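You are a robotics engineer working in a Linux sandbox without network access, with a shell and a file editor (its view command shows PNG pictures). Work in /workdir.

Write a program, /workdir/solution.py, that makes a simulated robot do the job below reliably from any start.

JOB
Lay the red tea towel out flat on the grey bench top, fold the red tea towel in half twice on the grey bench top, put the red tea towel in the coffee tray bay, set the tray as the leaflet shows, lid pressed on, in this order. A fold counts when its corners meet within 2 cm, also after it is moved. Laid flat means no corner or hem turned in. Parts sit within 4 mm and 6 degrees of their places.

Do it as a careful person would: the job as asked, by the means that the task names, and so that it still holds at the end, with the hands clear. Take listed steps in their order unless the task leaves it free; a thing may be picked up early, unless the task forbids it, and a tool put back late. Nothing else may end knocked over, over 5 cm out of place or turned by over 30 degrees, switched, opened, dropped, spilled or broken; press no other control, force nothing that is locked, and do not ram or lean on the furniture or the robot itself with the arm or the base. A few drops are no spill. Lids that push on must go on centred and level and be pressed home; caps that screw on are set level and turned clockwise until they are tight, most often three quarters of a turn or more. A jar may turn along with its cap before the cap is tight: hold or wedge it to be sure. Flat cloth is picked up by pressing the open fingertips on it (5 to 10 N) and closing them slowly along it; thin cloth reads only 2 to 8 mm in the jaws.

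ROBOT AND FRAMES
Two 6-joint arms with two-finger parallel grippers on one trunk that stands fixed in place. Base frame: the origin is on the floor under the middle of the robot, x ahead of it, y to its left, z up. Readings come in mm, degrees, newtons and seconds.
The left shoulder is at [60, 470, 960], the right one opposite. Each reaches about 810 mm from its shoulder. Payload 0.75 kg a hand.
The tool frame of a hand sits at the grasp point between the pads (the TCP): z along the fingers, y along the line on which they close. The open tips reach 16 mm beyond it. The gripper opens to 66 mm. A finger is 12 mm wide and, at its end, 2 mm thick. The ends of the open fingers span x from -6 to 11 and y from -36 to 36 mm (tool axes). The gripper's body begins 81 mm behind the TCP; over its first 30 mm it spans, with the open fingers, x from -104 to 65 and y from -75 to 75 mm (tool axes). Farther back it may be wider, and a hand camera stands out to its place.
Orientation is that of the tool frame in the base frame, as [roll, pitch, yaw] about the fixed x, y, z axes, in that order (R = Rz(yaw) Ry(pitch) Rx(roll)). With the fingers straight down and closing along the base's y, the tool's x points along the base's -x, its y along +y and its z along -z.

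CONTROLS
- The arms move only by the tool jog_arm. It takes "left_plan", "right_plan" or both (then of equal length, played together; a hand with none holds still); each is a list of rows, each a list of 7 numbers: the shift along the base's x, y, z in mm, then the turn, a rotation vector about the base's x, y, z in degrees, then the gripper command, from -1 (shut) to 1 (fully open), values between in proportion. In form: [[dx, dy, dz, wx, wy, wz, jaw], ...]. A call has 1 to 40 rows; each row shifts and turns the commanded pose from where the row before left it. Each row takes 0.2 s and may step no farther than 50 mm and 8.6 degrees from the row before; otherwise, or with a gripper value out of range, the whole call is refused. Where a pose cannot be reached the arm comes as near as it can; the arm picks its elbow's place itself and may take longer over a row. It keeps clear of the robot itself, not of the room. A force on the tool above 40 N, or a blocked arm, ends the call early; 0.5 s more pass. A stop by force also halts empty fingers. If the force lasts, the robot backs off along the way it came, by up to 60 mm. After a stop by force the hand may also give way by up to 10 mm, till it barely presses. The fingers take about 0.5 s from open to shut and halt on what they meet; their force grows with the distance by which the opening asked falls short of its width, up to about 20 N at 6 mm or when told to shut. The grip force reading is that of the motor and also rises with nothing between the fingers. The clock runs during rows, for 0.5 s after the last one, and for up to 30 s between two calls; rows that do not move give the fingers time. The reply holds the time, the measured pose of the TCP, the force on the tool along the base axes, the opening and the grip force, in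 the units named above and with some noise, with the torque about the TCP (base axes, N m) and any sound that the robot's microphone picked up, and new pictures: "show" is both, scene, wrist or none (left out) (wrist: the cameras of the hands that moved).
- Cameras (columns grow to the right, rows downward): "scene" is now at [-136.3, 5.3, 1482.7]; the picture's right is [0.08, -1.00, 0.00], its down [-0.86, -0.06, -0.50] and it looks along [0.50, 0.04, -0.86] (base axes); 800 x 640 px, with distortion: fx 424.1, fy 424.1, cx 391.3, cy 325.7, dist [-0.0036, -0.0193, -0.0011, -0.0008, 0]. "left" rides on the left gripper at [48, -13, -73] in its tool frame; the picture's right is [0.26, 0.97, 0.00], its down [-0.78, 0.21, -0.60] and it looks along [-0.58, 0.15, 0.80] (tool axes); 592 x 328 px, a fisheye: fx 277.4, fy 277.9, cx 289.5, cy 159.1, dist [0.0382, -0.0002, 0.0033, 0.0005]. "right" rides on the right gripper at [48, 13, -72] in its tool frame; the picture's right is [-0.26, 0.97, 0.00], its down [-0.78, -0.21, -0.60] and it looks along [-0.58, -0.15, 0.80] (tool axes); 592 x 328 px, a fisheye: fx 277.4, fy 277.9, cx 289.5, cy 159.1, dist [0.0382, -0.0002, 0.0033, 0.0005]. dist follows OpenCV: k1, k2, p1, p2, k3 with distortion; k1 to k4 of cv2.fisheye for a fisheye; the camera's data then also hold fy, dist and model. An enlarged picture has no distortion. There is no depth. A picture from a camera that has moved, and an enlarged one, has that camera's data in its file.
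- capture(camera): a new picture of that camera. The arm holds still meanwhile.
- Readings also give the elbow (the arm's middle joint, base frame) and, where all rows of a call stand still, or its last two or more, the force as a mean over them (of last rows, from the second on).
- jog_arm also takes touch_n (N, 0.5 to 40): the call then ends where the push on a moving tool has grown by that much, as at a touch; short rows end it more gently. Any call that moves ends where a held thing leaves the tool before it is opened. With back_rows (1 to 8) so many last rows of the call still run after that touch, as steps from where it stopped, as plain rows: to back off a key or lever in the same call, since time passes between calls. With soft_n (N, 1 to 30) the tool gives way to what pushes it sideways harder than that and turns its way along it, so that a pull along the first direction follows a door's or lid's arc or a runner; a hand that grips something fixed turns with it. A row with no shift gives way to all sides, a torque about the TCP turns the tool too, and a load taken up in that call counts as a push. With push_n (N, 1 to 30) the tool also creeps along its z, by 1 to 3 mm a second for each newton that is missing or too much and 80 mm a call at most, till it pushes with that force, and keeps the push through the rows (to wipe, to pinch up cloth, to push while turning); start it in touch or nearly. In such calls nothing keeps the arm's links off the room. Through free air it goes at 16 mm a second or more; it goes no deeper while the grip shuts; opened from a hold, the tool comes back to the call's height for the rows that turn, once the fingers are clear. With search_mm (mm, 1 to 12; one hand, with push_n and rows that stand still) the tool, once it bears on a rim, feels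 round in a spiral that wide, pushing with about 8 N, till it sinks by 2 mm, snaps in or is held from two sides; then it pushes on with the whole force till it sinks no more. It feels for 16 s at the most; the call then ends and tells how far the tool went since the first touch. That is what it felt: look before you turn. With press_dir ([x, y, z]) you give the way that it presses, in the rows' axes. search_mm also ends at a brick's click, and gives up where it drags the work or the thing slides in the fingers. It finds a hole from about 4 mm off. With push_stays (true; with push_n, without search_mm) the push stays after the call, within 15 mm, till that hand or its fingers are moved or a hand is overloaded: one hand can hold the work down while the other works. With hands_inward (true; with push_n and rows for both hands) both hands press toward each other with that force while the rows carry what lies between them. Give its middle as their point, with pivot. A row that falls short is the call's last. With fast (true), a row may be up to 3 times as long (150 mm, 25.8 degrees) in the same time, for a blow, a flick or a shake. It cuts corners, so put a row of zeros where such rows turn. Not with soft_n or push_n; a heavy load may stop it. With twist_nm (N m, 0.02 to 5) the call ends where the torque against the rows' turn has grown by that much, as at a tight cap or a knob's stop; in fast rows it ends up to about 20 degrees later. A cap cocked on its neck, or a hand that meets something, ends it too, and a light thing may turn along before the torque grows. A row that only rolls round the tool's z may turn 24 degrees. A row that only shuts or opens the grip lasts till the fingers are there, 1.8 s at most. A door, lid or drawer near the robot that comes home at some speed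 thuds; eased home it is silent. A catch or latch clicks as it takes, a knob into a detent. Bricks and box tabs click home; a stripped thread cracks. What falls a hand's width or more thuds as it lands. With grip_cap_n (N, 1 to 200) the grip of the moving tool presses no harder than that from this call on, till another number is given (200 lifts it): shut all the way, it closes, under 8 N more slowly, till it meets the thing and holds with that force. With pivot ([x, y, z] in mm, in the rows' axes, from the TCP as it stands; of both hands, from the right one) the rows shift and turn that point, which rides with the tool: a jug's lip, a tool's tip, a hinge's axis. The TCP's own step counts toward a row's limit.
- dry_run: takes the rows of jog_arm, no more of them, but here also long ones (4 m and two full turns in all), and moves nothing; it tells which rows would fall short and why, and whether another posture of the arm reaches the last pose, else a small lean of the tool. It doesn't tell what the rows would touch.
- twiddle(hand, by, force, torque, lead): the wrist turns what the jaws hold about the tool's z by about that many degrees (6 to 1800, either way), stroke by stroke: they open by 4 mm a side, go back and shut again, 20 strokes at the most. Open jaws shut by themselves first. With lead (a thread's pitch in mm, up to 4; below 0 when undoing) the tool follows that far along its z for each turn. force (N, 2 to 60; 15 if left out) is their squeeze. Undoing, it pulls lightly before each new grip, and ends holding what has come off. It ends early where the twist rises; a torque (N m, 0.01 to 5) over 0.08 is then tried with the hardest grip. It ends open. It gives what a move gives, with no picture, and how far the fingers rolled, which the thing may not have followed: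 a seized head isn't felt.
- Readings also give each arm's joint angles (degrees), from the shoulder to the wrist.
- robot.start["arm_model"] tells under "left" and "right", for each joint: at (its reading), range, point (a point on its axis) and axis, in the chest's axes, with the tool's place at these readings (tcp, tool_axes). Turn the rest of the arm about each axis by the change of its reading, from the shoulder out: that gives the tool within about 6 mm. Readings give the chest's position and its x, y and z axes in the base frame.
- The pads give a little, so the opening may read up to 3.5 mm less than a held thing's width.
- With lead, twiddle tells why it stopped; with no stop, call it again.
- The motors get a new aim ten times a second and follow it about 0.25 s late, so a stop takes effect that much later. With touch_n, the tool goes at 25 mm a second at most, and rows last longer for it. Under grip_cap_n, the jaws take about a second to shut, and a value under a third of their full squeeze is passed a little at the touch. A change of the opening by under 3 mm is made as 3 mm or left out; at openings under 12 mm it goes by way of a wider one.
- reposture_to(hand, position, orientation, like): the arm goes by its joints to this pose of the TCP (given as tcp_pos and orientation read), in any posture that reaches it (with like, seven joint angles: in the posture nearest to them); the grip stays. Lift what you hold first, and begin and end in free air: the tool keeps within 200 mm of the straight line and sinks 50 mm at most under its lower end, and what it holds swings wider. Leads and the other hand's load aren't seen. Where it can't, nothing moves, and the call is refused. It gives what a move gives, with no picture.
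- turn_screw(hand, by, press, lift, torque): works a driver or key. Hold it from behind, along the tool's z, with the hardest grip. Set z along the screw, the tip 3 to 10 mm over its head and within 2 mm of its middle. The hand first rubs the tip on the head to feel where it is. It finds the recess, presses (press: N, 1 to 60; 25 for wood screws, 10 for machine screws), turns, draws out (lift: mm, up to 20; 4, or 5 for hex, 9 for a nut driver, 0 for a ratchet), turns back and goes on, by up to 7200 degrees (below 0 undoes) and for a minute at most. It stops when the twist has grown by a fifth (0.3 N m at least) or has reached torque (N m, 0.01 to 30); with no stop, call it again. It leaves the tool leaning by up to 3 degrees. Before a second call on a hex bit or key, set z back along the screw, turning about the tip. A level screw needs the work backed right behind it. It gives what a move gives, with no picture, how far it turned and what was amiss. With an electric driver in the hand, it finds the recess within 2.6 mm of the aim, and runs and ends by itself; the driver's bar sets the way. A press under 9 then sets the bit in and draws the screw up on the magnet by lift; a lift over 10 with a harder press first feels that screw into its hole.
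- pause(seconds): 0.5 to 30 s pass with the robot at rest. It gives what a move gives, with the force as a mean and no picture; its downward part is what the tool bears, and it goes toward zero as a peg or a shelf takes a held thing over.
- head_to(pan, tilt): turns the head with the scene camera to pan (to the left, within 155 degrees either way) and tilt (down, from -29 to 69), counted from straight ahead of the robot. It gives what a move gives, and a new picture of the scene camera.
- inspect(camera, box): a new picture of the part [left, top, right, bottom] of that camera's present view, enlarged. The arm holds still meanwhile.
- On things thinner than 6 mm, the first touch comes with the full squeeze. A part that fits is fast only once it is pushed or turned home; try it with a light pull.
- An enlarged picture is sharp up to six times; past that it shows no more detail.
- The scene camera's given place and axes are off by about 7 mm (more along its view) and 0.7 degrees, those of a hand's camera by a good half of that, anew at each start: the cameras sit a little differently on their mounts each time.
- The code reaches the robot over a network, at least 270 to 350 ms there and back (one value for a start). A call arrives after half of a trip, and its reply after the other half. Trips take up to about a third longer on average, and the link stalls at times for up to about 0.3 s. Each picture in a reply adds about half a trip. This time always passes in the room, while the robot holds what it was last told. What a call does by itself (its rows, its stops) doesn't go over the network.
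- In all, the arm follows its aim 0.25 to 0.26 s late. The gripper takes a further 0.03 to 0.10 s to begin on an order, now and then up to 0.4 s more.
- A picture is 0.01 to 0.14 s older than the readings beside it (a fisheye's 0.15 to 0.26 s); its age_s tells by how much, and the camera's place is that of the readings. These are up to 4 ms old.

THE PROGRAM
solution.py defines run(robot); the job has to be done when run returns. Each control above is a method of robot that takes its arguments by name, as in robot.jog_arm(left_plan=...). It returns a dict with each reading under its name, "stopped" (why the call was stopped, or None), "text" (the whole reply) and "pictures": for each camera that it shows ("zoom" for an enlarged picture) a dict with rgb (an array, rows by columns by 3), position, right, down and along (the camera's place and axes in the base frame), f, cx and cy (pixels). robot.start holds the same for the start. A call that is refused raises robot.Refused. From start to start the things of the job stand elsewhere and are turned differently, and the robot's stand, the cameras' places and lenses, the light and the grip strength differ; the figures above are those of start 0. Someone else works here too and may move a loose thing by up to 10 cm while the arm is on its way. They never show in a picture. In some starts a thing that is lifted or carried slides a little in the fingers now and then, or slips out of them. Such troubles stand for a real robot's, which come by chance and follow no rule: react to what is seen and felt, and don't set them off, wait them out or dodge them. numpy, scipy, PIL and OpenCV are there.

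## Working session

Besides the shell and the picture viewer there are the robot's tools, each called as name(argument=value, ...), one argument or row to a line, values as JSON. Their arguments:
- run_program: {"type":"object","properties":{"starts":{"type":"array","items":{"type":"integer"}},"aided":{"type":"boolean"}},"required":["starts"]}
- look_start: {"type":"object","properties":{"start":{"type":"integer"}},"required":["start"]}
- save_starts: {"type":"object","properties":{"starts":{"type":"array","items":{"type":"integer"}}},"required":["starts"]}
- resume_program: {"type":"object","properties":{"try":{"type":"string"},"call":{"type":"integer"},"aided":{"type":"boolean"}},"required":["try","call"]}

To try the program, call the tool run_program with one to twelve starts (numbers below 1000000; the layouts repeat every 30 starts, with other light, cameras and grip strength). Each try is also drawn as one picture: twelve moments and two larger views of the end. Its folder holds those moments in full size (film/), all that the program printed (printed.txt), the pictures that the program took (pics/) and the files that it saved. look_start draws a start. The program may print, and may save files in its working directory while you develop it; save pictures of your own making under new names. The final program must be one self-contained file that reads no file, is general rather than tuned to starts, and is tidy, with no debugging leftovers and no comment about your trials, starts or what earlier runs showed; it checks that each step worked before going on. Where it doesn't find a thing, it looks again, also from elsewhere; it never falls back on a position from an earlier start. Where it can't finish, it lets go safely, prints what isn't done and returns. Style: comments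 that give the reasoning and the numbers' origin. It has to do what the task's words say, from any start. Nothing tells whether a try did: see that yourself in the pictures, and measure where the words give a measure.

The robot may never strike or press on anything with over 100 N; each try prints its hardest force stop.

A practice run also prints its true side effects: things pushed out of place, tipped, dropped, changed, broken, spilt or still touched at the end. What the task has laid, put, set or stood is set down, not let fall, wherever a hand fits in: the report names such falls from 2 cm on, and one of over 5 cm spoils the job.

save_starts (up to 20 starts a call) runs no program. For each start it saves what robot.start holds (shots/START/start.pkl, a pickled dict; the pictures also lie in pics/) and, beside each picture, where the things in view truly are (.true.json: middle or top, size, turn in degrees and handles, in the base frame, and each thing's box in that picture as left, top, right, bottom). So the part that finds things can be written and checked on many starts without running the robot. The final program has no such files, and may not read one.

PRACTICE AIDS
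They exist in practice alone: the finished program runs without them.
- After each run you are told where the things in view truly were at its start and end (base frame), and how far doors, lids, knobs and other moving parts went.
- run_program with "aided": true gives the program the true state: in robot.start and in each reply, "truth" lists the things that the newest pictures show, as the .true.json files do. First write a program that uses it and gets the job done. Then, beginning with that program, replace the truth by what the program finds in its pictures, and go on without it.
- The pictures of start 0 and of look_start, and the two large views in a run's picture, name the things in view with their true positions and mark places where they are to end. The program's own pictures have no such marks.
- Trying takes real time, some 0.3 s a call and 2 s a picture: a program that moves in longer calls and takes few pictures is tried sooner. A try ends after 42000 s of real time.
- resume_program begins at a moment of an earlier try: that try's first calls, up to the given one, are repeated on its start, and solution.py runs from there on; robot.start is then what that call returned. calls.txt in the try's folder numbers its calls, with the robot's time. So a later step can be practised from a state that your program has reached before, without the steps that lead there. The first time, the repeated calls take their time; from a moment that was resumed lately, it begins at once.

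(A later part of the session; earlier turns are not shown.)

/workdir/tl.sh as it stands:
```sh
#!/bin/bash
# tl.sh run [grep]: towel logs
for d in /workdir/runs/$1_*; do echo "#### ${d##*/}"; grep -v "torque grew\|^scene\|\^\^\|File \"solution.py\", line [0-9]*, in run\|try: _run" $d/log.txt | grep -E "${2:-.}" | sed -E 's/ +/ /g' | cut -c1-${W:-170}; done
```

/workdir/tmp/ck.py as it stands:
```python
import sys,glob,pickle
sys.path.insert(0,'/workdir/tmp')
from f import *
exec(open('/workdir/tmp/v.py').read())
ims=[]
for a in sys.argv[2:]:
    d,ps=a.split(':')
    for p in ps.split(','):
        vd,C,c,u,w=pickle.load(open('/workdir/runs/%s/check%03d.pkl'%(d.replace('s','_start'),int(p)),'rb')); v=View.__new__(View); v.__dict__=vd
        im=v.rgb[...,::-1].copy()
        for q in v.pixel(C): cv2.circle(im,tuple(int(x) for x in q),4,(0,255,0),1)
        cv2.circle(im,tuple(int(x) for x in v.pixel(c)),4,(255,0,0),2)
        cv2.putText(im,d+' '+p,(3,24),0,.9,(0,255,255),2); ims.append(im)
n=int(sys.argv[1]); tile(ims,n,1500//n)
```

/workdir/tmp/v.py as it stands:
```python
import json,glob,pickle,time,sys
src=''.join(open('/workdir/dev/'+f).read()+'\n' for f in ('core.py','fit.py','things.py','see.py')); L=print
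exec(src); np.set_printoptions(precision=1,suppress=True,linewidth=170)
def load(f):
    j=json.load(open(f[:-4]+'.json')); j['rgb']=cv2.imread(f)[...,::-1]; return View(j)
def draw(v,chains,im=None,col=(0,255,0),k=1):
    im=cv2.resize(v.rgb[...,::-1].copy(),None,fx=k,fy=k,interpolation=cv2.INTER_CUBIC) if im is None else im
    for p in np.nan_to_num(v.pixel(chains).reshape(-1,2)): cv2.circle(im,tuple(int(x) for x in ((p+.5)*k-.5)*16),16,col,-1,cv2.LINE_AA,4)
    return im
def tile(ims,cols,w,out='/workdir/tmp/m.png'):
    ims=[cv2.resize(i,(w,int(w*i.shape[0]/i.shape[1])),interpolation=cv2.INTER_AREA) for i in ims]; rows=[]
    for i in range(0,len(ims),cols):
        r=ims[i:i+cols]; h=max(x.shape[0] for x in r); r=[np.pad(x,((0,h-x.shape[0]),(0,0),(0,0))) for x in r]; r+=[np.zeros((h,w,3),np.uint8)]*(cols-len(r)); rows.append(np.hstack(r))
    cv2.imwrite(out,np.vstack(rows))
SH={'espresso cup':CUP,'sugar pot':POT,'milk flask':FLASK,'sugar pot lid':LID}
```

run_program(
  starts=[29,30,31,32,33,34,35,36,37,38,39,40],
  aided=true,
)

```text
start 29: the program ran to its end; ended at 1400 s after 704 calls; force stops 0; side effects: ct towel is still touched; picture: runs/169_start29/film.png
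truly, at the start (base frame, mm): red tea towel middle [382.0, 379.0, 760.0], its own corners [[415.0, 416.0, 746.0], [463.0, 334.0, 746.0], [392.0, 335.0, 783.0], [290.0, 462.0, 741.0]], 26% lying open; grey bench top top [575.0, 110.0, 740.0], turned -90.0 degrees; coffee tray bay top [395.0, 83.0, 745.0], turned -90.0 degrees; espresso cup middle [267.0, -253.0, 777.0], turned -87.0 degrees; espresso cup middle [350.0, -249.0, 777.0], turned -87.0 degrees; espresso cup middle [270.0, -337.0, 777.0], turned -87.0 degrees; espresso cup middle [347.0, -354.0, 777.0], turned -119.0 degrees; sugar pot middle [434.0, -245.0, 779.0], turned -87.0 degrees; milk flask middle [537.0, -247.0, 786.0], turned -136.0 degrees; sugar pot lid middle [465.0, -332.0, 762.0], turned -15.0 degrees; coffee tray middle [395.0, 0.0, 755.0], turned -90.0 degrees; crockery board middle [388.0, -289.0, 744.0], turned -87.0 degrees
truly, at the end (base frame, mm): red tea towel middle [486.0, 177.0, 748.0], its own corners [[454.0, 70.0, 750.0], [473.0, 60.0, 745.0], [456.0, 73.0, 750.0], [455.0, 69.0, 748.0]], 24% lying open; grey bench top top [575.0, 110.0, 740.0], turned -90.0 degrees; coffee tray bay top [413.0, 623.0, 745.0], turned -83.0 degrees; espresso cup middle [267.0, -253.0, 777.0], turned -87.0 degrees; espresso cup middle [350.0, -249.0, 777.0], turned -87.0 degrees; espresso cup middle [270.0, -337.0, 777.0], turned -87.0 degrees; espresso cup middle [347.0, -354.0, 777.0], turned -119.0 degrees; sugar pot middle [434.0, -245.0, 779.0], turned -87.0 degrees; milk flask middle [537.0, -247.0, 786.0], turned -136.0 degrees; sugar pot lid middle [465.0, -332.0, 762.0], turned -15.0 degrees; coffee tray middle [424.0, 540.0, 755.0], turned -83.0 degrees; leaflet middle [709.0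, -79.0, 873.0], turned -90.0 degrees
Starting the towel again: a corner could not be scooped up
Starting the towel again: the cloth could not be pinched

start 30: the program ran to its end; ended at 1401 s after 763 calls; force stops 0; side effects: none; picture: runs/169_start30/film.png
truly, at the start (base frame, mm): red tea towel middle [454.0, 464.0, 760.0], its own corners [[468.0, 531.0, 741.0], [540.0, 422.0, 748.0], [477.0, 410.0, 784.0], [369.0, 550.0, 741.0]], 27% lying open; grey bench top top [625.0, 160.0, 740.0], turned -90.0 degrees; coffee tray bay top [445.0, 133.0, 745.0], turned -90.0 degrees; espresso cup middle [314.0, -205.0, 777.0], turned -88.0 degrees; espresso cup middle [398.0, -202.0, 777.0], turned -88.0 degrees; espresso cup middle [584.0, -310.0, 777.0], turned 0.0 degrees; espresso cup middle [396.0, -332.0, 775.0], turned -52.0 degrees; sugar pot middle [482.0, -199.0, 779.0], turned -88.0 degrees; milk flask middle [617.0, -209.0, 782.0], turned -23.0 degrees; sugar pot lid middle [485.0, -283.0, 762.0], turned -88.0 degrees; coffee tray middle [445.0, 50.0, 755.0], turned -90.0 degrees; crockery board middle [436.0, -243.0, 744.0], turned -88.0 degrees
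truly, at the end (base frame, mm): red tea towel middle [396.0, 122.0, 742.0], its own corners [[455.0, -72.0, 743.0], [472.0, 314.0, 742.0], [487.0, 307.0, 746.0], [456.0, -72.0, 742.0]], 51% lying open; grey bench top top [625.0, 160.0, 740.0], turned -90.0 degrees; espresso cup middle [314.0, -205.0, 777.0], turned -88.0 degrees; espresso cup middle [398.0, -202.0, 777.0], turned -88.0 degrees; espresso cup middle [584.0, -310.0, 777.0], turned 0.0 degrees; espresso cup middle [396.0, -332.0, 775.0], turned -52.0 degrees; sugar pot middle [482.0, -199.0, 779.0], turned -88.0 degrees; milk flask middle [617.0, -209.0, 782.0], turned -23.0 degrees; sugar pot lid middle [485.0, -283.0, 762.0], turned -88.0 degrees; crockery board middle [436.0, -243.0, 744.0], turned -88.0 degrees; leaflet middle [755.0, -30.0, 873.0], turned -90.0 degrees; coffee tray middle [432.0, 586.0, 755.0], turned -96.0 degrees
Starting the towel again: the near hem does not lie free
Starting the towel again: the first fold is askew

start 31: the program ran to its end; ended at 1346 s after 693 calls; force stops 0; side effects: none; picture: runs/169_start31/film.png
truly, at the start (base frame, mm): red tea towel middle [506.0, 326.0, 760.0], its own corners [[509.0, 397.0, 745.0], [605.0, 336.0, 757.0], [520.0, 271.0, 787.0], [401.0, 370.0, 741.0]], 27% lying open; grey bench top top [675.0, 10.0, 740.0], turned -90.0 degrees; coffee tray bay top [495.0, -17.0, 745.0], turned -90.0 degrees; espresso cup middle [366.0, -399.0, 777.0], turned -55.0 degrees; espresso cup middle [449.0, -348.0, 777.0], turned -90.0 degrees; espresso cup middle [624.0, -481.0, 774.0], turned -118.0 degrees; espresso cup middle [449.0, -432.0, 777.0], turned -90.0 degrees; sugar pot middle [522.0, -352.0, 779.0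], turned 76.0 degrees; milk flask middle [631.0, -339.0, 786.0], turned -46.0 degrees; sugar pot lid middle [533.0, -432.0, 762.0], turned -90.0 degrees; coffee tray middle [495.0, -100.0, 755.0], turned -90.0 degrees; crockery board middle [485.0, -390.0, 744.0], turned -90.0 degrees
truly, at the end (base frame, mm): red tea towel middle [498.0, -6.0, 750.0], its own corners [[586.0, -92.0, 747.0], [571.0, -85.0, 753.0], [574.0, -87.0, 750.0], [591.0, -88.0, 750.0]], 26% lying open; grey bench top top [675.0, 10.0, 740.0], turned -90.0 degrees; coffee tray bay top [518.0, -11.0, 745.0], turned -95.0 degrees; espresso cup middle [429.0, -144.0, 775.0], turned -26.0 degrees; espresso cup middle [506.0, -150.0, 775.0], turned -71.0 degrees; espresso cup middle [423.0, -220.0, 775.0], turned -79.0 degrees; espresso cup middle [500.0, -227.0, 775.0], turned -63.0 degrees; sugar pot middle [582.0, -157.0, 777.0], turned 96.0 degrees; milk flask middle [577.0, -234.0, 784.0], turned -39.0 degrees; sugar pot lid middle [582.0, -157.0, 816.0], turned -61.0 degrees
truly, parts that move: brown carton left bottom flap turns from 90 (shut) to 0 (open) degrees: 0 at the start, 0 to 0 on the way, 0 at the end; brown carton front bottom flap turns from 90 (shut) to 0 (open) degrees: 0 at the start, 0 to 0 on the way, 0 at the end; brown carton back bottom flap turns from 90 (shut) to 0 (open) degrees: 0 at the start, 0 to 0 on the way, 0 at the end; brown carton right bottom flap turns from 90 (shut) to 0 (open) degrees: -0 at the start, -0 to -0 on the way, -0 at the end

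start 32: the program ran to its end; ended at 1401 s after 710 calls; force stops 0; side effects: ct towel is still touched; picture: runs/169_start32/film.png
truly, at the start (base frame, mm): red tea towel middle [332.0, 327.0, 761.0], its own corners [[353.0, 397.0, 743.0], [428.0, 305.0, 763.0], [341.0, 194.0, 741.0], [248.0, 415.0, 741.0]], 26% lying open; grey bench top top [575.0, 10.0, 740.0], turned -90.0 degrees; coffee tray bay top [395.0, -17.0, 745.0], turned -90.0 degrees; espresso cup middle [280.0, -345.0, 777.0], turned -94.0 degrees; espresso cup middle [364.0, -351.0, 777.0], turned -94.0 degrees; espresso cup middle [275.0, -429.0, 777.0], turned -94.0 degrees; espresso cup middle [345.0, -438.0, 777.0], turned 4.0 degrees; sugar pot middle [448.0, -356.0, 779.0], turned -94.0 degrees; milk flask middle [535.0, -395.0, 786.0], turned 73.0 degrees; sugar pot lid middle [455.0, -427.0, 762.0], turned 178.0 degrees; coffee tray middle [395.0, -100.0, 755.0], turned -90.0 degrees; crockery board middle [397.0, -395.0, 744.0], turned -94.0 degrees; leaflet middle [705.0, -180.0, 873.0], turned -90.0 degrees
truly, at the end (base frame, mm): red tea towel middle [439.0, -10.0, 743.0], its own corners [[287.0, 176.0, 741.0], [307.0, -205.0, 754.0], [558.0, -192.0, 780.0], [560.0, 179.0, 754.0]], 95% lying open; grey bench top top [575.0, 10.0, 740.0], turned -90.0 degrees; coffee tray bay top [394.0, 538.0, 745.0], turned -91.0 degrees; espresso cup middle [280.0, -345.0, 777.0], turned -94.0 degrees; espresso cup middle [364.0, -351.0, 777.0], turned -94.0 degrees; espresso cup middle [275.0, -429.0, 777.0], turned -94.0 degrees; espresso cup middle [345.0, -438.0, 777.0], turned 4.0 degrees; sugar pot middle [448.0, -356.0, 779.0], turned -94.0 degrees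; milk flask middle [535.0, -395.0, 786.0], turned 73.0 degrees; sugar pot lid middle [455.0, -427.0, 762.0], turned 178.0 degrees; leaflet middle [712.0, -180.0, 873.0], turned -90.0 degrees; crockery board middle [397.0, -395.0, 744.0], turned -94.0 degrees; coffee tray middle [392.0, 454.0, 755.0], turned -91.0 degrees
Starting the towel again: a corner could not be scooped up
Starting the towel again: the first fold is askew

start 33: the program ran to its end; ended at 1401 s after 702 calls; force stops 0; side effects: ct towel is still touched; picture: runs/169_start33/film.png
truly, at the start (base frame, mm): red tea towel middle [438.0, 255.0, 762.0], its own corners [[495.0, 318.0, 759.0], [527.0, 190.0, 765.0], [367.0, 120.0, 741.0], [398.0, 354.0, 742.0]], 29% lying open; grey bench top top [625.0, -40.0, 740.0], turned -90.0 degrees; coffee tray bay top [445.0, -67.0, 745.0], turned -90.0 degrees; espresso cup middle [338.0, -392.0, 777.0], turned -92.0 degrees; espresso cup middle [422.0, -396.0, 777.0], turned -92.0 degrees; espresso cup middle [337.0, -486.0, 777.0], turned -120.0 degrees; espresso cup middle [419.0, -480.0, 777.0], turned -92.0 degrees; sugar pot middle [506.0, -399.0, 779.0], turned -92.0 degrees; milk flask middle [600.0, -443.0, 786.0], turned -97.0 degrees; sugar pot lid middle [503.0, -483.0, 762.0], turned -92.0 degrees; coffee tray middle [445.0, -150.0, 755.0], turned -90.0 degrees; crockery board middle [456.0, -439.0, 744.0], turned -92.0 degrees; leaflet middle [759.0, -237.0, 873.0], turned -91.0 degrees
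truly, at the end (base frame, mm): red tea towel middle [396.0, -25.0, 754.0], its own corners [[406.0, -204.0, 830.0], [406.0, 171.0, 826.0], [488.0, 169.0, 741.0], [484.0, -223.0, 742.0]], 55% lying open; grey bench top top [625.0, -40.0, 740.0], turned -90.0 degrees; coffee tray bay top [421.0, 454.0, 745.0], turned -98.0 degrees; espresso cup middle [338.0, -392.0, 777.0], turned -92.0 degrees; espresso cup middle [422.0, -396.0, 777.0], turned -92.0 degrees; espresso cup middle [337.0, -486.0, 777.0], turned -120.0 degrees; espresso cup middle [419.0, -480.0, 777.0], turned -92.0 degrees; sugar pot middle [506.0, -399.0, 779.0], turned -92.0 degrees; milk flask middle [600.0, -443.0, 786.0], turned -97.0 degrees; sugar pot lid middle [503.0, -483.0, 762.0], turned -92.0 degrees; coffee tray middle [409.0, 372.0, 755.0], turned -98.0 degrees; crockery board middle [456.0, -439.0, 744.0], turned -92.0 degrees; leaflet middle [759.0, -237.0, 873.0], turned -91.0 degrees
Starting the towel again: the towel left the fingers
Starting the towel again: the towel does not lie flat

start 34: the program ran to its end; ended at 1402 s after 787 calls; force stops 0; side effects: ct towel is still touched; picture: runs/169_start34/film.png
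truly, at the start (base frame, mm): red tea towel middle [457.0, 397.0, 759.0], its own corners [[452.0, 465.0, 741.0], [556.0, 372.0, 765.0], [495.0, 297.0, 768.0], [366.0, 450.0, 743.0]], 29% lying open; grey bench top top [625.0, 110.0, 740.0], turned -90.0 degrees; coffee tray bay top [445.0, 83.0, 745.0], turned -90.0 degrees; espresso cup middle [327.0, -249.0, 777.0], turned -89.0 degrees; espresso cup middle [411.0, -247.0, 777.0], turned -89.0 degrees; espresso cup middle [383.0, -381.0, 774.0], turned 131.0 degrees; espresso cup middle [594.0, -331.0, 777.0], turned 117.0 degrees; sugar pot middle [495.0, -246.0, 779.0], turned -89.0 degrees; milk flask middle [600.0, -241.0, 786.0], turned -24.0 degrees; sugar pot lid middle [496.0, -330.0, 762.0], turned -89.0 degrees; crockery board middle [447.0, -289.0, 744.0], turned -89.0 degrees; coffee tray middle [445.0, 0.0, 755.0], turned -90.0 degrees
truly, at the end (base frame, mm): red tea towel middle [378.0, 10.0, 1305.0], its own corners [[364.0, 69.0, 1145.0], [358.0, 29.0, 1506.0], [356.0, 34.0, 1512.0], [336.0, 26.0, 1126.0]], 11% lying open; grey bench top top [625.0, 110.0, 740.0], turned -90.0 degrees; coffee tray bay top [441.0, 611.0, 745.0], turned -93.0 degrees; espresso cup middle [327.0, -249.0, 777.0], turned -89.0 degrees; espresso cup middle [411.0, -247.0, 777.0], turned -89.0 degrees; espresso cup middle [383.0, -381.0, 774.0], turned 131.0 degrees; espresso cup middle [594.0, -331.0, 777.0], turned 117.0 degrees; sugar pot middle [495.0, -246.0, 779.0], turned -89.0 degrees; milk flask middle [600.0, -241.0, 786.0], turned -24.0 degrees; sugar pot lid middle [496.0, -330.0, 762.0], turned -89.0 degrees; crockery board middle [447.0, -289.0, 744.0], turned -89.0 degrees
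Starting the towel again: the near hem does not lie free
Starting the towel again: a layer slipped in the second fold
Starting the towel again: two opposite corners could not be caught

start 35: the program ran to its end; ended at 1405 s after 749 calls; force stops 0; side effects: ct towel is still touched; picture: runs/169_start35/film.png
truly, at the start (base frame, mm): red tea towel middle [324.0, 334.0, 760.0], its own corners [[370.0, 402.0, 741.0], [414.0, 282.0, 761.0], [206.0, 214.0, 741.0], [286.0, 436.0, 742.0]], 29% lying open; grey bench top top [575.0, 10.0, 740.0], turned -90.0 degrees; coffee tray bay top [395.0, -17.0, 745.0], turned -90.0 degrees; espresso cup middle [265.0, -348.0, 777.0], turned -90.0 degrees; espresso cup middle [349.0, -348.0, 777.0], turned -90.0 degrees; espresso cup middle [265.0, -432.0, 777.0], turned -90.0 degrees; espresso cup middle [350.0, -441.0, 777.0], turned 134.0 degrees; sugar pot middle [433.0, -348.0, 779.0], turned -90.0 degrees; milk flask middle [532.0, -397.0, 786.0], turned -167.0 degrees; sugar pot lid middle [470.0, -477.0, 759.0], turned 105.0 degrees; coffee tray middle [395.0, -100.0, 755.0], turned -90.0 degrees; crockery board middle [385.0, -390.0, 744.0], turned -90.0 degrees; leaflet middle [711.0, -218.0, 873.0], turned -91.0 degrees
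truly, at the end (base frame, mm): red tea towel middle [432.0, -9.0, 744.0], its own corners [[558.0, 201.0, 752.0], [555.0, -197.0, 775.0], [301.0, -208.0, 750.0], [278.0, 181.0, 741.0]], 91% lying open; grey bench top top [575.0, 10.0, 740.0], turned -90.0 degrees; coffee tray bay top [398.0, 517.0, 745.0], turned -92.0 degrees; espresso cup middle [265.0, -348.0, 777.0], turned -90.0 degrees; espresso cup middle [349.0, -348.0, 777.0], turned -90.0 degrees; espresso cup middle [265.0, -432.0, 777.0], turned -90.0 degrees; espresso cup middle [350.0, -441.0, 777.0], turned 134.0 degrees; sugar pot middle [433.0, -348.0, 779.0], turned -90.0 degrees; milk flask middle [532.0, -397.0, 786.0], turned -167.0 degrees; sugar pot lid middle [470.0, -477.0, 759.0], turned 105.0 degrees; leaflet middle [711.0, -218.0, 873.0], turned -91.0 degrees; crockery board middle [385.0, -390.0, 744.0], turned -90.0 degrees; coffee tray middle [395.0, 434.0, 755.0], turned -92.0 degrees
Starting the towel again: the first fold is askew
Starting the towel again: a corner could not be scooped up

start 36: the program ran to its end; ended at 1402 s after 688 calls; force stops 1, the hardest at 40 N; side effects: none; picture: runs/169_start36/film.png
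truly, at the start (base frame, mm): red tea towel middle [418.0, 301.0, 760.0], its own corners [[425.0, 365.0, 741.0], [528.0, 279.0, 758.0], [436.0, 148.0, 741.0], [334.0, 353.0, 743.0]], 31% lying open; grey bench top top [575.0, 60.0, 740.0], turned -90.0 degrees; coffee tray bay top [395.0, 33.0, 745.0], turned -90.0 degrees; espresso cup middle [265.0, -298.0, 777.0], turned -90.0 degrees; espresso cup middle [349.0, -298.0, 777.0], turned -90.0 degrees; espresso cup middle [265.0, -382.0, 777.0], turned -90.0 degrees; espresso cup middle [349.0, -382.0, 777.0], turned -90.0 degrees; sugar pot middle [433.0, -298.0, 779.0], turned -90.0 degrees; milk flask middle [531.0, -344.0, 786.0], turned 66.0 degrees; sugar pot lid middle [436.0, -410.0, 762.0], turned -176.0 degrees; coffee tray middle [395.0, -50.0, 755.0], turned -90.0 degrees; crockery board middle [385.0, -340.0, 744.0], turned -90.0 degrees; leaflet middle [705.0, -130.0, 873.0], turned -90.0 degrees
truly, at the end (base frame, mm): red tea towel middle [385.0, 45.0, 750.0], its own corners [[482.0, -25.0, 749.0], [436.0, 25.0, 748.0], [483.0, -20.0, 747.0], [470.0, -31.0, 748.0]], 26% lying open; grey bench top top [575.0, 60.0, 740.0], turned -90.0 degrees; coffee tray bay top [396.0, 36.0, 745.0], turned -91.0 degrees; espresso cup middle [265.0, -298.0, 777.0], turned -90.0 degrees; espresso cup middle [394.0, -103.0, 775.0], turned -72.0 degrees; espresso cup middle [265.0, -382.0, 777.0], turned -90.0 degrees; espresso cup middle [349.0, -382.0, 777.0], turned -90.0 degrees; sugar pot middle [471.0, -105.0, 777.0], turned -71.0 degrees; milk flask middle [471.0, -182.0, 784.0], turned 81.0 degrees; sugar pot lid middle [471.0, -105.0, 816.0], turned -143.0 degrees; crockery board middle [385.0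, -340.0, 744.0], turned -90.0 degrees; coffee tray middle [396.0, -47.0, 755.0], turned -91.0 degrees

start 37: the program ran to its end; ended at 1272 s after 643 calls; force stops 0; side effects: none; picture: runs/169_start37/film.png
truly, at the start (base frame, mm): red tea towel middle [429.0, 237.0, 763.0], its own corners [[457.0, 295.0, 756.0], [516.0, 193.0, 782.0], [414.0, 199.0, 805.0], [359.0, 314.0, 742.0]], 23% lying open; grey bench top top [575.0, -40.0, 740.0], turned -90.0 degrees; coffee tray bay top [395.0, -67.0, 745.0], turned -90.0 degrees; espresso cup middle [289.0, -430.0, 777.0], turned 126.0 degrees; espresso cup middle [364.0, -399.0, 777.0], turned -88.0 degrees; espresso cup middle [298.0, -531.0, 774.0], turned -76.0 degrees; espresso cup middle [387.0, -483.0, 777.0], turned -109.0 degrees; sugar pot middle [448.0, -396.0, 779.0], turned -88.0 degrees; milk flask middle [529.0, -394.0, 786.0], turned -88.0 degrees; sugar pot lid middle [487.0, -486.0, 762.0], turned 32.0 degrees; coffee tray middle [395.0, -150.0, 755.0], turned -90.0 degrees; crockery board middle [401.0, -440.0, 744.0], turned -88.0 degrees; leaflet middle [708.0, -238.0, 873.0], turned -91.0 degrees
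truly, at the end (base frame, mm): red tea towel middle [410.0, -44.0, 754.0], its own corners [[498.0, -115.0, 753.0], [486.0, -139.0, 749.0], [494.0, -139.0, 747.0], [478.0, -119.0, 752.0]], 25% lying open; grey bench top top [575.0, -40.0, 740.0], turned -90.0 degrees; coffee tray bay top [415.0, -50.0, 745.0], turned -94.0 degrees; espresso cup middle [402.0, -267.0, 775.0], turned 147.0 degrees; espresso cup middle [407.0, -189.0, 775.0], turned -60.0 degrees; espresso cup middle [324.0, -261.0, 775.0], turned -1.0 degrees; espresso cup middle [330.0, -185.0, 775.0], turned -64.0 degrees; sugar pot middle [483.0, -195.0, 777.0], turned -64.0 degrees; milk flask middle [479.0, -273.0, 784.0], turned -67.0 degrees; sugar pot lid middle [483.0, -195.0, 816.0], turned 70.0 degrees; crockery board middle [401.0, -440.0, 744.0], turned -88.0 degrees

start 38: the program ran to its end; ended at 1311 s after 669 calls; force stops 1, the hardest at 120 N; side effects: none; picture: runs/169_start38/film.png
truly, at the start (base frame, mm): red tea towel middle [406.0, 372.0, 760.0], its own corners [[417.0, 431.0, 741.0], [490.0, 313.0, 759.0], [400.0, 327.0, 794.0], [354.0, 485.0, 741.0]], 26% lying open; grey bench top top [625.0, 60.0, 740.0], turned -90.0 degrees; coffee tray bay top [445.0, 33.0, 745.0], turned -90.0 degrees; espresso cup middle [315.0, -298.0, 777.0], turned -90.0 degrees; espresso cup middle [402.0, -279.0, 777.0], turned -177.0 degrees; espresso cup middle [311.0, -395.0, 777.0], turned -123.0 degrees; espresso cup middle [399.0, -382.0, 777.0], turned -90.0 degrees; sugar pot middle [483.0, -298.0, 779.0], turned -90.0 degrees; milk flask middle [616.0, -301.0, 782.0], turned -84.0 degrees; sugar pot lid middle [546.0, -425.0, 760.0], turned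 -144.0 degrees; coffee tray middle [445.0, -50.0, 755.0], turned -90.0 degrees; crockery board middle [435.0, -340.0, 744.0], turned -90.0 degrees
truly, at the end (base frame, mm): red tea towel middle [433.0, 44.0, 750.0], its own corners [[546.0, 4.0, 750.0], [530.0, -22.0, 749.0], [522.0, -25.0, 749.0], [544.0, -3.0, 750.0]], 28% lying open; grey bench top top [625.0, 60.0, 740.0], turned -90.0 degrees; coffee tray bay top [431.0, 39.0, 745.0], turned -85.0 degrees; espresso cup middle [448.0, -178.0, 775.0], turned -87.0 degrees; espresso cup middle [442.0, -99.0, 775.0], turned -163.0 degrees; espresso cup middle [372.0, -183.0, 775.0], turned -117.0 degrees; espresso cup middle [365.0, -106.0, 775.0], turned -54.0 degrees; sugar pot middle [518.0, -94.0, 777.0], turned -65.0 degrees; milk flask middle [525.0, -171.0, 784.0], turned -67.0 degrees; sugar pot lid middle [518.0, -94.0, 817.0], turned -109.0 degrees

start 39: the program ran to its end; ended at 924 s after 447 calls; force stops 0; side effects: none; picture: runs/169_start39/film.png
truly, at the start (base frame, mm): red tea towel middle [477.0, 296.0, 763.0], its own corners [[499.0, 344.0, 741.0], [571.0, 237.0, 761.0], [451.0, 289.0, 802.0], [436.0, 391.0, 741.0]], 27% lying open; grey bench top top [625.0, 10.0, 740.0], turned -90.0 degrees; coffee tray bay top [445.0, -17.0, 745.0], turned -90.0 degrees; espresso cup middle [315.0, -348.0, 777.0], turned -90.0 degrees; espresso cup middle [399.0, -348.0, 777.0], turned -90.0 degrees; espresso cup middle [323.0, -441.0, 777.0], turned -73.0 degrees; espresso cup middle [447.0, -428.0, 777.0], turned 95.0 degrees; sugar pot middle [483.0, -348.0, 779.0], turned -90.0 degrees; milk flask middle [546.0, -363.0, 786.0], turned 88.0 degrees; sugar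 pot lid middle [545.0, -440.0, 762.0], turned -10.0 degrees; coffee tray middle [445.0, -100.0, 755.0], turned -90.0 degrees
truly, at the end (base frame, mm): red tea towel middle [442.0, 24.0, 750.0], its own corners [[535.0, -51.0, 749.0], [536.0, -46.0, 750.0], [518.0, -57.0, 750.0], [535.0, -51.0, 747.0]], 26% lying open; grey bench top top [625.0, 10.0, 740.0], turned -90.0 degrees; coffee tray bay top [444.0, 16.0, 745.0], turned -91.0 degrees; espresso cup middle [315.0, -348.0, 777.0], turned -90.0 degrees; espresso cup middle [399.0, -348.0, 777.0], turned -90.0 degrees; espresso cup middle [323.0, -441.0, 777.0], turned -73.0 degrees; espresso cup middle [447.0, -428.0, 777.0], turned 95.0 degrees; sugar pot middle [483.0, -348.0, 779.0], turned -90.0 degrees; milk flask middle [546.0, -363.0, 786.0], turned 88.0 degrees; sugar pot lid middle [545.0, -440.0, 762.0], turned -10.0 degrees; crockery board middle [435.0, -390.0, 744.0], turned -90.0 degrees
Stopped: the tray would not slide back. Not done: put the tray back; set the tray.

start 40: the program ran to its end; ended at 1404 s after 694 calls; force stops 0; side effects: ct towel is still touched; picture: runs/169_start40/film.png
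truly, at the start (base frame, mm): red tea towel middle [483.0, 353.0, 762.0], its own corners [[497.0, 419.0, 754.0], [570.0, 294.0, 763.0], [440.0, 199.0, 741.0], [410.0, 477.0, 743.0]], 33% lying open; grey bench top top [625.0, 60.0, 740.0], turned -90.0 degrees; coffee tray bay top [445.0, 33.0, 745.0], turned -90.0 degrees; espresso cup middle [321.0, -307.0, 777.0], turned -89.0 degrees; espresso cup middle [405.0, -305.0, 777.0], turned -89.0 degrees; espresso cup middle [323.0, -391.0, 777.0], turned -89.0 degrees; espresso cup middle [407.0, -389.0, 777.0], turned -89.0 degrees; sugar pot middle [489.0, -303.0, 779.0], turned -89.0 degrees; milk flask middle [595.0, -293.0, 786.0], turned -53.0 degrees; sugar pot lid middle [614.0, -390.0, 761.0], turned 87.0 degrees; coffee tray middle [445.0, -50.0, 755.0], turned -90.0 degrees; crockery board middle [442.0, -346.0, 744.0], turned -89.0 degrees
truly, at the end (base frame, mm): red tea towel middle [388.0, 45.0, 1085.0], its own corners [[379.0, 54.0, 1348.0], [383.0, 21.0, 972.0], [365.0, 7.0, 856.0], [331.0, 36.0, 1062.0]], 10% lying open; grey bench top top [625.0, 60.0, 740.0], turned -90.0 degrees; coffee tray bay top [451.0, 580.0, 745.0], turned -88.0 degrees; espresso cup middle [321.0, -307.0, 777.0], turned -89.0 degrees; espresso cup middle [405.0, -305.0, 777.0], turned -89.0 degrees; espresso cup middle [323.0, -391.0, 777.0], turned -89.0 degrees; espresso cup middle [407.0, -389.0, 777.0], turned -89.0 degrees; sugar pot middle [489.0, -303.0, 779.0], turned -89.0 degrees; milk flask middle [595.0, -293.0, 786.0], turned -53.0 degrees; sugar pot lid middle [614.0, -390.0, 761.0], turned 87.0 degrees; crockery board middle [442.0, -346.0, 744.0], turned -89.0 degrees
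Starting the towel again: a corner could not be scooped up
Starting the towel again: a corner could not be scooped up
Starting the towel again: a corner could not be scooped up
```

```bash
cd /workdir; W=125 ./tl.sh 169 "UNDONE|FOLD|CHECK|STOWED|ALL DONE|CUT|Error|LOST" | grep -v " -59,0\| -45,"
```

```text
#### 169_start29
219 UNDONE t=449 a corner could not be scooped up 
348 UNDONE t=672 the cloth could not be pinched 
612 FOLD1 t=1183 470,270,11 507,-120,2 504,-115,1 472,266,10 top 12 open 0.51 GAP 5.0 6.0
613 CHECK 5 true 5 (4 2 z1) 1,1 0,1 5,0
614 CHECK 2 true 6 (5 3 z1) 0,0 1,0
675 FOLD2 t=1314 UV (-17 -13 11) (0 0 7) (-18 -9 11) (-18 -13 9) top 35 MAX 22
676 CHECK 22 true 22 (18 13 z4) 5,0 14,0 0,15
CUT
#### 169_start30
195 UNDONE t=352 the near hem does not lie free 
492 FOLD1 t=919 436,-39,13 420,352,10 511,333,2 474,-55,7 top 19 open 0.49 GAP 42.0 93.0
493 CHECK 54 true 93 (10 92 z8) 0,53 2,1
494 CHECK 46 true 42 (12 39 z6) 19,41 2,0
494 UNDONE t=919 the first fold is askew 
CUT
#### 169_start31
253 FOLD1 t=478 506,190,1 494,-192,1 495,-193,6 496,198,8 top 16 open 0.51 GAP 5.0 15.0
254 CHECK 12 true 15 (8 10 z7) 0,4 9,1 0,6
255 CHECK 5 true 5 (1 1 z5) 3,1 4,0
314 FOLD2 t=612 UV (0 0 1) (-6 1 7) (-2 -4 4) (5 8 2) top 25 MAX 14
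315 CHECK 16 true 14 (11 11 z6) 0,1 2,14 7,1
359 CHECK 23 true 18 (18 8 z6) 18,13 10,0 2,11
364 CHECK 35 true 18 (18 8 z6) -35,0
380 STOWED 758.0
ALL DONE 1337.4
#### 169_start32
247 UNDONE t=505 a corner could not be scooped up 
523 FOLD1 t=1024 496,-176,1 472,205,12 486,197,1 454,-187,10 top 19 open 0.52 GAP 20.0 44.0
524 CHECK 14 true 20 (8 14 z11) 1,0 12,0 1,6
525 CHECK 39 true 44 (11 42 z9) 15,0 2,35 16,0
525 UNDONE t=1024 the first fold is askew 
CUT
#### 169_start33
97 UNDONE t=195 the towel left the fingers 
439 UNDONE t=887 the towel does not lie flat 
CUT
#### 169_start34
127 UNDONE t=241 the near hem does not lie free 
407 FOLD1 t=754 479,258,4 481,-127,1 482,-123,5 478,264,6 top 15 open 0.51 GAP 6.0 6.0
408 CHECK 3 true 6 (6 1 z2) 0,2 1,0
409 CHECK 10 true 6 (4 1 z4) 3,0 5,4 9,0
470 FOLD2 t=880 UV (0 0 1) (-12 6 9) (12 -6 3) (3 -2 3) top 27 MAX 28
470 UNDONE t=880 a layer slipped in the second fold 
629 UNDONE t=1123 two opposite corners could not be caught 
CUT
#### 169_start35
432 FOLD1 t=816 494,203,1 485,-190,1 417,-184,5 414,207,5 top 16 open 0.52 GAP 68.0 80.0
433 CHECK 79 true 80 (2 80 z4) 5,78 5,1 0,46
434 CHECK 67 true 68 (4 68 z4) 3,66 1,2
434 UNDONE t=816 the first fold is askew 
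621 UNDONE t=1174 a corner could not be scooped up 
CUT
#### 169_start36
320 FOLD1 t=646 489,-119,4 411,223,2 458,269,1 490,-121,2 top 25 open 0.51 GAP 3.0 66.0
321 CHECK 5 true 66 (41 52 z1) 5,0 5,0
322 CHECK 4 true 3 (2 1 z2) 1,1 0,4
381 FOLD2 t=782 UV (3 -6 3) (-44 43 2) (0 0 1) (-10 -12 3) top 19 MAX 68
382 CHECK 15 true 68 (47 55 z2) 11,2 12,3 0,9
425 CHECK 15 true 66 (47 53 z2) 9,8 12,1 0,7
430 CHECK 35 true 66 (47 53 z2) -35,0
446 STOWED 927.8
CUT
#### 169_start37
210 FOLD1 t=422 474,-216,1 478,176,3 478,179,1 484,-201,1 top 15 open 0.51 GAP 4.0 18.0
211 CHECK 3 true 4 (3 0 z2) 0,0 2,1
212 CHECK 19 true 18 (15 10 z0) 0,7 1,9 16,0
271 FOLD2 t=554 UV (2 15 7) (-6 -2 3) (0 0 1) (-19 11 7) top 39 MAX 23
272 CHECK 26 true 23 (22 17 z6) 21,10 11,0 6,3 0,14
316 CHECK 35 true 27 (18 26 z5) 19,22 6,0 0,29
321 CHECK 35 true 27 (18 26 z5) -35,0
337 STOWED 699.6
ALL DONE 1263.3
#### 169_start38
222 FOLD1 t=434 474,211,18 493,-176,3 493,-176,1 482,206,15 top 18 open 0.51 GAP 2.0 10.0
223 CHECK 13 true 10 (5 8 z3) 0,10 0,5 7,0
224 CHECK 6 true 2 (0 0 z2) 3,3 5,0
282 FOLD2 t=561 UV (0 0 3) (-4 -10 5) (-12 -11 7) (-7 -10 3) top 31 MAX 17
283 CHECK 17 true 17 (12 11 z4) 0,2 0,16 2,5
333 CHECK 32 true 36 (28 23 z1) 17,0 19,3 3,18 0,25
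338 CHECK 35 true 36 (28 23 z1) -35,0
354 STOWED 719.1
ALL DONE 1303.2
#### 169_start39
252 FOLD1 t=487 479,189,6 475,-207,3 476,-203,1 488,186,1 top 15 open 0.51 GAP 5.0 11.0
253 CHECK 7 true 11 (3 9 z5) 0,1 4,0 0,5
254 CHECK 2 true 5 (4 1 z2) 0,1 0,1
313 FOLD2 t=619 UV (-2 4 3) (3 11 4) (-16 -1 6) (0 0 1) top 36 MAX 23
314 CHECK 24 true 23 (19 12 z5) 0,2 0,15 18,2 5,6
374 CHECK 28 true 23 (17 15 z3) 15,0 20,0 5,11 1,18
379 CHECK 35 true 23 (17 15 z3) -35,0
395 STOWED 799.5
#### 169_start40
197 UNDONE t=414 a corner could not be scooped up 
386 UNDONE t=786 a corner could not be scooped up 
655 UNDONE t=1327 a corner could not be scooped up 
CUT
```

```bash
cd /workdir; for s in 38 36; do grep -v "torque grew" runs/169_start$s/log.txt | grep -B8 -A6 -iE "STOP.*(force|40 N)" | sed -E 's/ +/ /g' | cut -c1-170; echo; done; tail -22 runs/169_start39/log.txt | sed -E 's/ +/ /g' | cut -c1-150; head -3 runs/169_start39/log.txt
```

```text
311 UV (0 0 3) (-5 -9 6) (-12 -11 7) (-6 -9 3) top 42 MAX 17
314 in UV (0 0 10) (-7 -6 13) (-13 -8 13) (-2 -9 10) top 49 MAX 16
 tray 0.78 [454.7 497.5 0.5]
 tray seen [454.7 497.5 0.5]
 piece [459.8 596.1] 8 207 x 158 fill 0.935
323 BAY UV (0 0 9) (-8 -4 13) (-15 -7 13) (-3 -8 10) top 30 MAX 17
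323 BAYED t=670 561,537,9 554,532,13 547,528,13 559,529,10 top 30 open 0.26 GAP 7.0 8.0 17.0 bay [-105. -69.] [111. 95.]
 ends [ 98.9 105.4] [118.1 -51.2]
 STOP 327 stopped in row 4 (left hand): the force on the tool passed its limit at 120 N (the readings are from
 piece [459.7 584.4] 6 205 x 162 fill 0.938
332 BAY UV (18 21 10) (0 0 9) (-9 -2 9) (16 14 10) top 29 MAX 36
332 BAYED t=690 561,535,10 545,512,9 536,509,9 559,528,10 top 29 open 0.28 GAP 7.0 9.0 36.0 bay [-105. -70.] [111. 95.]
 ends [100.1 93.1] [115.6 -67.8]
333 CHECK 32 true 36 (28 23 z1) 17,0 19,3 3,18 0,25
338 CHECK 35 true 36 (28 23 z1) -35,0

82 triangle t=169 538,-209,65 379,70,1 534,259,32 332,-52,1 top 66 open 0.52
 tip [384.3 62.8] ang 107 blunt 4 d 312 shows 0.88
 tip [334.9 -62.9] ang 92 blunt 1 d 366 shows 0.68
 l shift [ 1.2 -0.3] level 3.9 z 741
 HOLD l a22 d26 w 1.9 f 30 (17 -13 -0)
100 LONG HEM 216.2
 BITE l 39 -10 19 -1 255
 BITE r 73 -0 12 37 264
 STOP 104 stopped in row 6 (right hand): the force on the tool passed its limit at 40 N (the readings are from
113 SHEET t=246 594,-176,25 621,176,11 333,221,1 314,-176,1 top 34 open 0.94
 sides short [-4.5 30.5 -7.1 7.6] blunt [ 1.2 0.4 1.6 11.8] ang [89. 91. 85. 61.] area 0.951 4
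123 DRAGGED t=272 610,-178,8 631,174,5 361,222,1 359,-176,1 top 32 open 0.84
 l shift [0. 0.] level 2.5 z 741
 HOLD l a0 d47 w 2.8 f 7
153 trace r [-3. 23.] floor 746 entry 138 off 7 end 36 33: 40,23 40,16 28,32 w 1.6

 ends [104.1 82.5] [ 94.4 -75.9]
374 CHECK 28 true 23 (17 15 z3) 15,0 20,0 5,11 1,18
379 CHECK 35 true 23 (17 15 z3) -35,0
384 CHECK 59 true 23 (17 15 z3) -59,0
389 CHECK 49 true 23 (17 15 z3) -45,20
394 CHECK 47 true 23 (17 15 z3) -45,15
395 STOWED 799.5
399 tray w 26.4
 tray 0.75 [451. 195.5 0.3]
 tray seen [451. 195.5 0.3]
409 tray w 6.0
 tray 0.73 [444.8 -55.3 0.2]
 tray seen [444.8 -55.3 0.2]
418 tray w 6.2
 tray 0.73 [443.9 -53.9 -0.6]
 tray seen [443.9 -53.9 -0.6]
427 tray w 6.0
 tray 0.73 [444.5 -55.9 -0.8]
 tray seen [444.5 -55.9 -0.8]
436 tray w 6.0
 tray 0.72 [444.1 -58.6 -0.9]
 tray seen [444.1 -58.6 -0.9]
scene [448.4 -90.9   0.5  -5.3] 0.71
leaflet 0.47
site [448.4 -90.9   0.5] [ 679.1 -185.6   -1.7] 0.5 edge 225 aside 545 near 297 middle 0
```

```bash
cd /workdir; sed -n '323,333p' runs/169_start38/calls.txt; grep "STOP 327" runs/169_start38/log.txt; cat tmp/ly.py; python3 tmp/ly.py 167 168 169
```

```text
323 670.9 s inspect
324 676.0 s jog_arm
325 677.4 s jog_arm
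326 679.9 s jog_arm
327 681.3 s jog_arm
328 683.1 s jog_arm
329 685.2 s jog_arm
330 687.0 s jog_arm
331 690.3 s jog_arm
332 690.6 s inspect
333 691.1 s inspect
   STOP 327 stopped in row 4 (left hand): the force on the tool passed its limit at 120 N (the readings are from
import sys,glob,re,numpy as np
np.set_printoptions(precision=1,suppress=True,linewidth=170)
A=[];B=[]
for run in sys.argv[1:]:
  for D in sorted(glob.glob('/workdir/runs/%s_*'%run)):
    hold=[]
    for l in open(D+'/log.txt'):
        q=lambda: np.array([[float(x) for x in m] for m in re.findall(r'(-?\d+),(-?\d+),(-?\d+)',l)])
        if 'HOLD' in l: hold.append(re.sub(r' d\d+| f \d+|HOLD| w','',l.strip()))
        if ' roll ' in l: roll=[[x for x in l.split()[2:] if x[0]==s][-1] for s in 'lr']
        if 'DRAGGED' in l:
            C=q(); m=C.mean(0); k={(int(c[0]>m[0]),int(c[1]>m[1])):i for i,c in enumerate(C)}; o=[k.get(x,0) for x in ((1,1),(0,1),(0,0),(1,0))]
        if 'FOLD1' in l:
            C=q()[o]; u=C[0]-C[3]; u=u[:2]/np.linalg.norm(u[:2]); M=np.array([u,[-u[1],u[0]]]); a=np.r_[M@(C[1]-C[0])[:2],M@(C[2]-C[3])[:2]]; A.append(a)
            print(D[-11:].replace('_start','s'),l.split()[0],'N-F l',a[:2].round(),'r',a[2:].round(),*hold[-2:],*roll)
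        if re.search('FOLD2|BAY UV',l):
            C=np.array([[float(x) for x in m.split()] for m in re.findall(r'\(([^)]*)\)',l)])[o]; C[:,:2]-=C[0,:2].copy()
            print('          ',l.split()[1],*['(%d %d %d)'%tuple(c) for c in C[1:]],l.split()[-1])
            if 'FOLD2' in l: B.append(np.r_[(C[3]-C[2])[:2]-a[2:]*(1,-1),(C[2:,:2].mean(0)-C[:2,:2].mean(0))])
A=np.array(A);B=np.array(B); A=A[abs(A).max(1)<35]
print(A.mean(0),A.std(0)); print(B)
167s12 254 N-F l [-12.   1.] r [-9.  7.]  l a28 1.8 (15 -4 9)  r a13 2.4 (30 3 20) l36:152 r78:141
           FOLD2 (-11 -1 4) (11 17 1) (-5 14 6) 28
167s12 545 N-F l [ 7. 66.] r [-6. 66.]  l a16 1.7 (-2 -4 35)  r a25 2.2 (32 -9 3) l62:145 r62:145
167s13 235 N-F l [-1.  7.] r [-12.   5.]  l a22 1.6 (18 -1 36)  r a16 1.6 (10 -2 38) l67:154 r55:152
167s14 237 N-F l [-4.  5.] r [-9.  8.]  l a27 1.9 (9 -2 28)  r a17 1.8 (10 -0 38) l54:143 r56:150
           FOLD2 (-4 3 3) (1 16 6) (-13 10 6) 17
           BAY (-5 3 9) (-5 18 12) (-15 14 12) 21
167s15 248 N-F l [6. 9.] r [4. 0.]  l a15 1.9 (7 -3 29)  r a22 1.6 (8 2 36) l64:145 r62:149
           FOLD2 (5 7 4) (5 17 4) (6 21 6) 23
167s15 834 N-F l [4. 6.] r [0. 0.]  l a17 1.8 (0 -2 29)  r a23 1.6 (7 2 39) l63:153 r60:149
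167s16 420 N-F l [-8.  8.] r [-3.  2.]  l a25 1.7 (8 -4 30)  r a18 1.7 (13 -1 35) l56:147 r62:153
           FOLD2 (-9 7 12) (22 20 4) (9 25 6) 35
/167s3 228 N-F l [ 4. -3.] r [-2.  5.]  l a29 1.8 (12 -0 30)  r a22 1.8 (14 1 32) l37:151 r48:151
           FOLD2 (4 -7 3) (21 9 2) (17 0 6) 24
/167s4 224 N-F l [3. 1.] r [-8. -0.]  l a22 1.6 (17 -1 18)  r a28 1.8 (25 2 32) l37:151 r57:145
           FOLD2 (-1 -1 6) (22 14 1) (9 18 7) 28
/167s4 534 N-F l [4. 4.] r [1. 8.]  l a21 1.8 (12 -2 29)  r a21 1.8 (17 6 23) l50:151 r56:147
           FOLD2 (1 1 5) (20 23 4) (1 15 22) 31
/167s5 337 N-F l [-9.  3.] r [2. 6.]  l a22 1.4 (13 -3 39)  r a22 1.8 (17 4 36) l74:153 r66:152
           FOLD2 (-9 3 14) (17 24 3) (3 21 5) 35
/167s5 681 N-F l [-0.  4.] r [2. 2.]  l a30 1.8 (26 -9 24)  r a27 1.8 (14 -4 34) l50:146 r49:150
           FOLD2 (-5 -1 4) (20 14 4) (6 4 5) 29
/167s6 383 N-F l [-2.  0.] r [-12.   2.]  l a27 1.6 (11 -1 40)  r a17 1.6 (6 -2 39) l56:153 r56:151
           FOLD2 (-2 -1 2) (9 11 3) (-7 13 9) 17
/167s6 747 N-F l [5. 1.] r [ 3. -3.]  l a24 1.8 (12 -4 32)  r a19 1.8 (8 -1 8) l45:154 r25:148
/167s7 510 N-F l [2. 6.] r [-3.  4.]  l a26 1.6 (11 -10 35)  r a22 1.6 (16 -3 32) l48:150 r48:144
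           FOLD2 (-9 -2 8) (11 20 1) (-5 10 6) 30
/167s9 240 N-F l [-2.  5.] r [-0.  7.]  l a22 1.6 (10 -4 34)  r a18 1.6 (-1 -3 39) l67:142 r67:154
           FOLD2 (-2 2 11) (14 23 3) (1 18 6) 27
/167s9 853 N-F l [-10.  -1.] r [-6.  4.]  l a19 1.6 (-16 -4 37)  r a27 1.8 (19 1 36) l57:151 r43:150
168s19 299 N-F l [-5. -2.] r [-9. 10.]  l a17 2.0 (9 0 22)  r a21 1.8 (25 3 31) l56:147 r54:147
           FOLD2 (-5 -2 2) (1 -3 2) (-12 -4 7) 14
168s19 724 N-F l [ 6. -2.] r [-8. 16.]  l a19 1.6 (17 1 33)  r a17 1.6 (17 1 22) l60:146 r53:151
168s20 356 N-F l [-2. -9.] r [  3. -18.]  l a14 1.4 (16 1 40)  r a24 1.4 (23 -3 25) l84:153 r25:153
           FOLD2 (-3 -9 1) (-7 -2 7) (-15 10 11) 25
           BAY (-2 0 9) (-18 22 14) (-23 30 14) 39
168s21 289 N-F l [-1.  6.] r [-4. 13.]  l a21 1.6 (17 2 14)  r a28 1.6 (17 4 38) l60:147 r63:146
           FOLD2 (-2 5 3) (11 4 5) (-4 -7 6) 18
168s22 214 N-F l [-5.  1.] r [-5. 12.]  l a26 1.6 (16 1 29)  r a29 1.8 (24 -2 34) l49:151 r54:154
           FOLD2 (-3 1 3) (9 -3 2) (-8 -6 7) 18
           BAY (-1 4 9) (10 3 9) (-7 -6 13) 19
168s23 372 N-F l [-2.  1.] r [2. 0.]  l a13 1.6 (-1 1 34)  r a32 1.6 (22 -3 42) l64:149 r62:146
           FOLD2 (-2 1 3) (7 6 3) (-1 11 7) 12
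           BAY (-2 3 9) (5 8 9) (0 9 12) 10
168s24 357 N-F l [-1.  8.] r [11.  3.]  l a21 1.7 (12 -2 30)  r a25 1.7 (-11 -2 34) l54:147 r58:154
           FOLD2 (0 9 2) (-3 -8 2) (-68 0 19) 71
168s25 222 N-F l [ 3. -8.] r [-3.  1.]  l a25 1.7 (25 9 33)  r a21 1.5 (22 -5 36) l53:150 r66:154
           FOLD2 (0 -6 3) (3 -10 4) (-9 -4 6) 14
           BAY (1 0 9) (2 -5 10) (-10 -2 12) 12
168s26 292 N-F l [-10.  -6.] r [13. -4.]  l a22 1.6 (18 1 38)  r a22 1.7 (29 7 45) l81:148 r61:153
168s27 454 N-F l [-14.  -6.] r [-12.  10.]  l a3 1.8 (-19 3 29)  r a25 1.8 (24 -10 32) l78:142 r60:153
168s28 215 N-F l [ 0. 79.] r [-5. 74.]  l a28 1.9 (10 2 25)  r a34 1.6 (20 4 44) l57:144 r59:147
168s28 501 N-F l [-19.   9.] r [-11.   8.]  l a34 1.9 (22 -12 25)  r a23 1.6 (24 7 39) l60:146 r61:146
169s29 612 N-F l [4. 2.] r [-5. -3.]  l a25 1.8 (18 -6 34)  r a19 1.3 (19 0 25) l44:150 r44:139
           FOLD2 (1 0 11) (18 13 7) (0 4 11) 22
169s30 492 N-F l [10. 92.] r [12. 39.]  l a24 1.8 (15 6 36)  r a19 1.4 (6 4 22) l80:151 r21:153
169s31 253 N-F l [ 8. 10.] r [-1. -1.]  l a22 1.7 (19 -1 36)  r a26 1.7 (31 -4 36) l60:148 r67:146
           FOLD2 (5 8 2) (-2 -4 4) (-6 1 7) 14
           BAY (3 8 11) (-12 6 10) (-15 8 13) 18
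169s32 523 N-F l [ 7. 15.] r [ 14. -41.]  l a22 1.6 (20 -1 34)  r a19 1.6 (17 3 39) l67:154 r23:150
169s34 407 N-F l [6. 1.] r [ 4. -1.]  l a23 1.6 (23 0 33)  r a24 1.6 (23 2 30) l49:150 r70:154
           FOLD2 (3 -2 3) (12 -6 3) (-12 6 9) 28
169s35 432 N-F l [ 2. 80.] r [ 4. 68.]  l a20 1.7 (5 -3 37)  r a15 1.6 (-15 -1 28) l57:152 r56:148
169s36 320 N-F l [-42.  51.] r [2. 1.]  l a19 1.6 (-61 19 -20)  r a25 1.9 (26 -4 -1) l79:147 r24:157
           FOLD2 (-44 43 2) (3 -6 3) (-10 -12 3) 68
           BAY (-47 44 8) (0 -3 9) (-12 -9 9) 66
169s37 210 N-F l [-3.  0.] r [-15.  10.]  l a27 1.5 (2 -8 40)  r a22 1.5 (27 9 27) l49:149 r47:151
           FOLD2 (-6 -2 3) (2 15 7) (-19 11 7) 23
           BAY (-8 1 9) (0 26 12) (-17 20 12) 27
169s38 222 N-F l [5. 8.] r [0. 0.]  l a22 1.9 (11 -2 25)  r a22 1.6 (8 3 36) l55:144 r55:150
           FOLD2 (7 10 3) (3 0 5) (-5 -1 7) 17
           BAY (3 8 9) (-5 4 13) (-12 1 13) 17
           BAY (2 7 10) (-16 -14 9) (-25 -16 9) 36
169s39 252 N-F l [3. 9.] r [-4.  1.]  l a23 1.9 (9 -1 23)  r a24 1.6 (18 -6 41) l53:144 r55:149
           FOLD2 (-2 4 3) (3 11 4) (-16 -1 6) 23
           BAY (0 4 9) (5 13 11) (-10 7 12) 16
           BAY (0 4 9) (5 13 11) (-13 0 11) 22
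           BAY (-1 1 9) (1 4 10) (-16 -11 7) 23
[-1.4  2.3 -3.   3.5] [6.5 5.1 6.4 6.2]
[[ -6.8   3.7   8.5  16. ]
 [ -4.9   1.9  -4.   11.5]
 [ -3.    4.    3.   15.5]
 [-10.    7.   20.   19. ]
 [ -2.   -4.   17.    8. ]
 [ -5.    3.6  16.   16.5]
 [-20.   -0.   10.   18.5]
 [-15.7   3.1  14.5  21. ]
 [-16.   -8.   15.5   9.5]
 [ -4.1   4.4   2.   12.5]
 [-13.1  -5.9   7.5  16. ]
 [-13.    2.    8.5  19.5]
 [ -4.3   9.2  -3.   -2.5]
 [-10.8  -5.9  -9.5   8.5]
 [-10.6   1.9   4.5  -4. ]
 [-12.3   9.1   2.   -5. ]
 [-10.    5.    4.    8. ]
 [-75.8  10.8 -35.5  -8.5]
 [ -9.    7.   -3.   -4. ]
 [-12.8 -11.6   8.5   8.5]
 [ -3.    4.   -6.5  -5.5]
 [-28.   11.   -1.5   1. ]
 [-15.1  -5.2  18.5 -30.5]
 [ -6.2   6.2  -5.5  14. ]
 [ -8.   -1.   -4.5  -5.5]
 [-15.  -11.1  -5.5   3. ]]
```

```bash
cd /workdir; python3 tmp/ck.py 4 169s29:676 169s31:315,359 169s36:321 169s37:272,316 169s38:283 169s39:314 && echo ok
```

```text
ok
```

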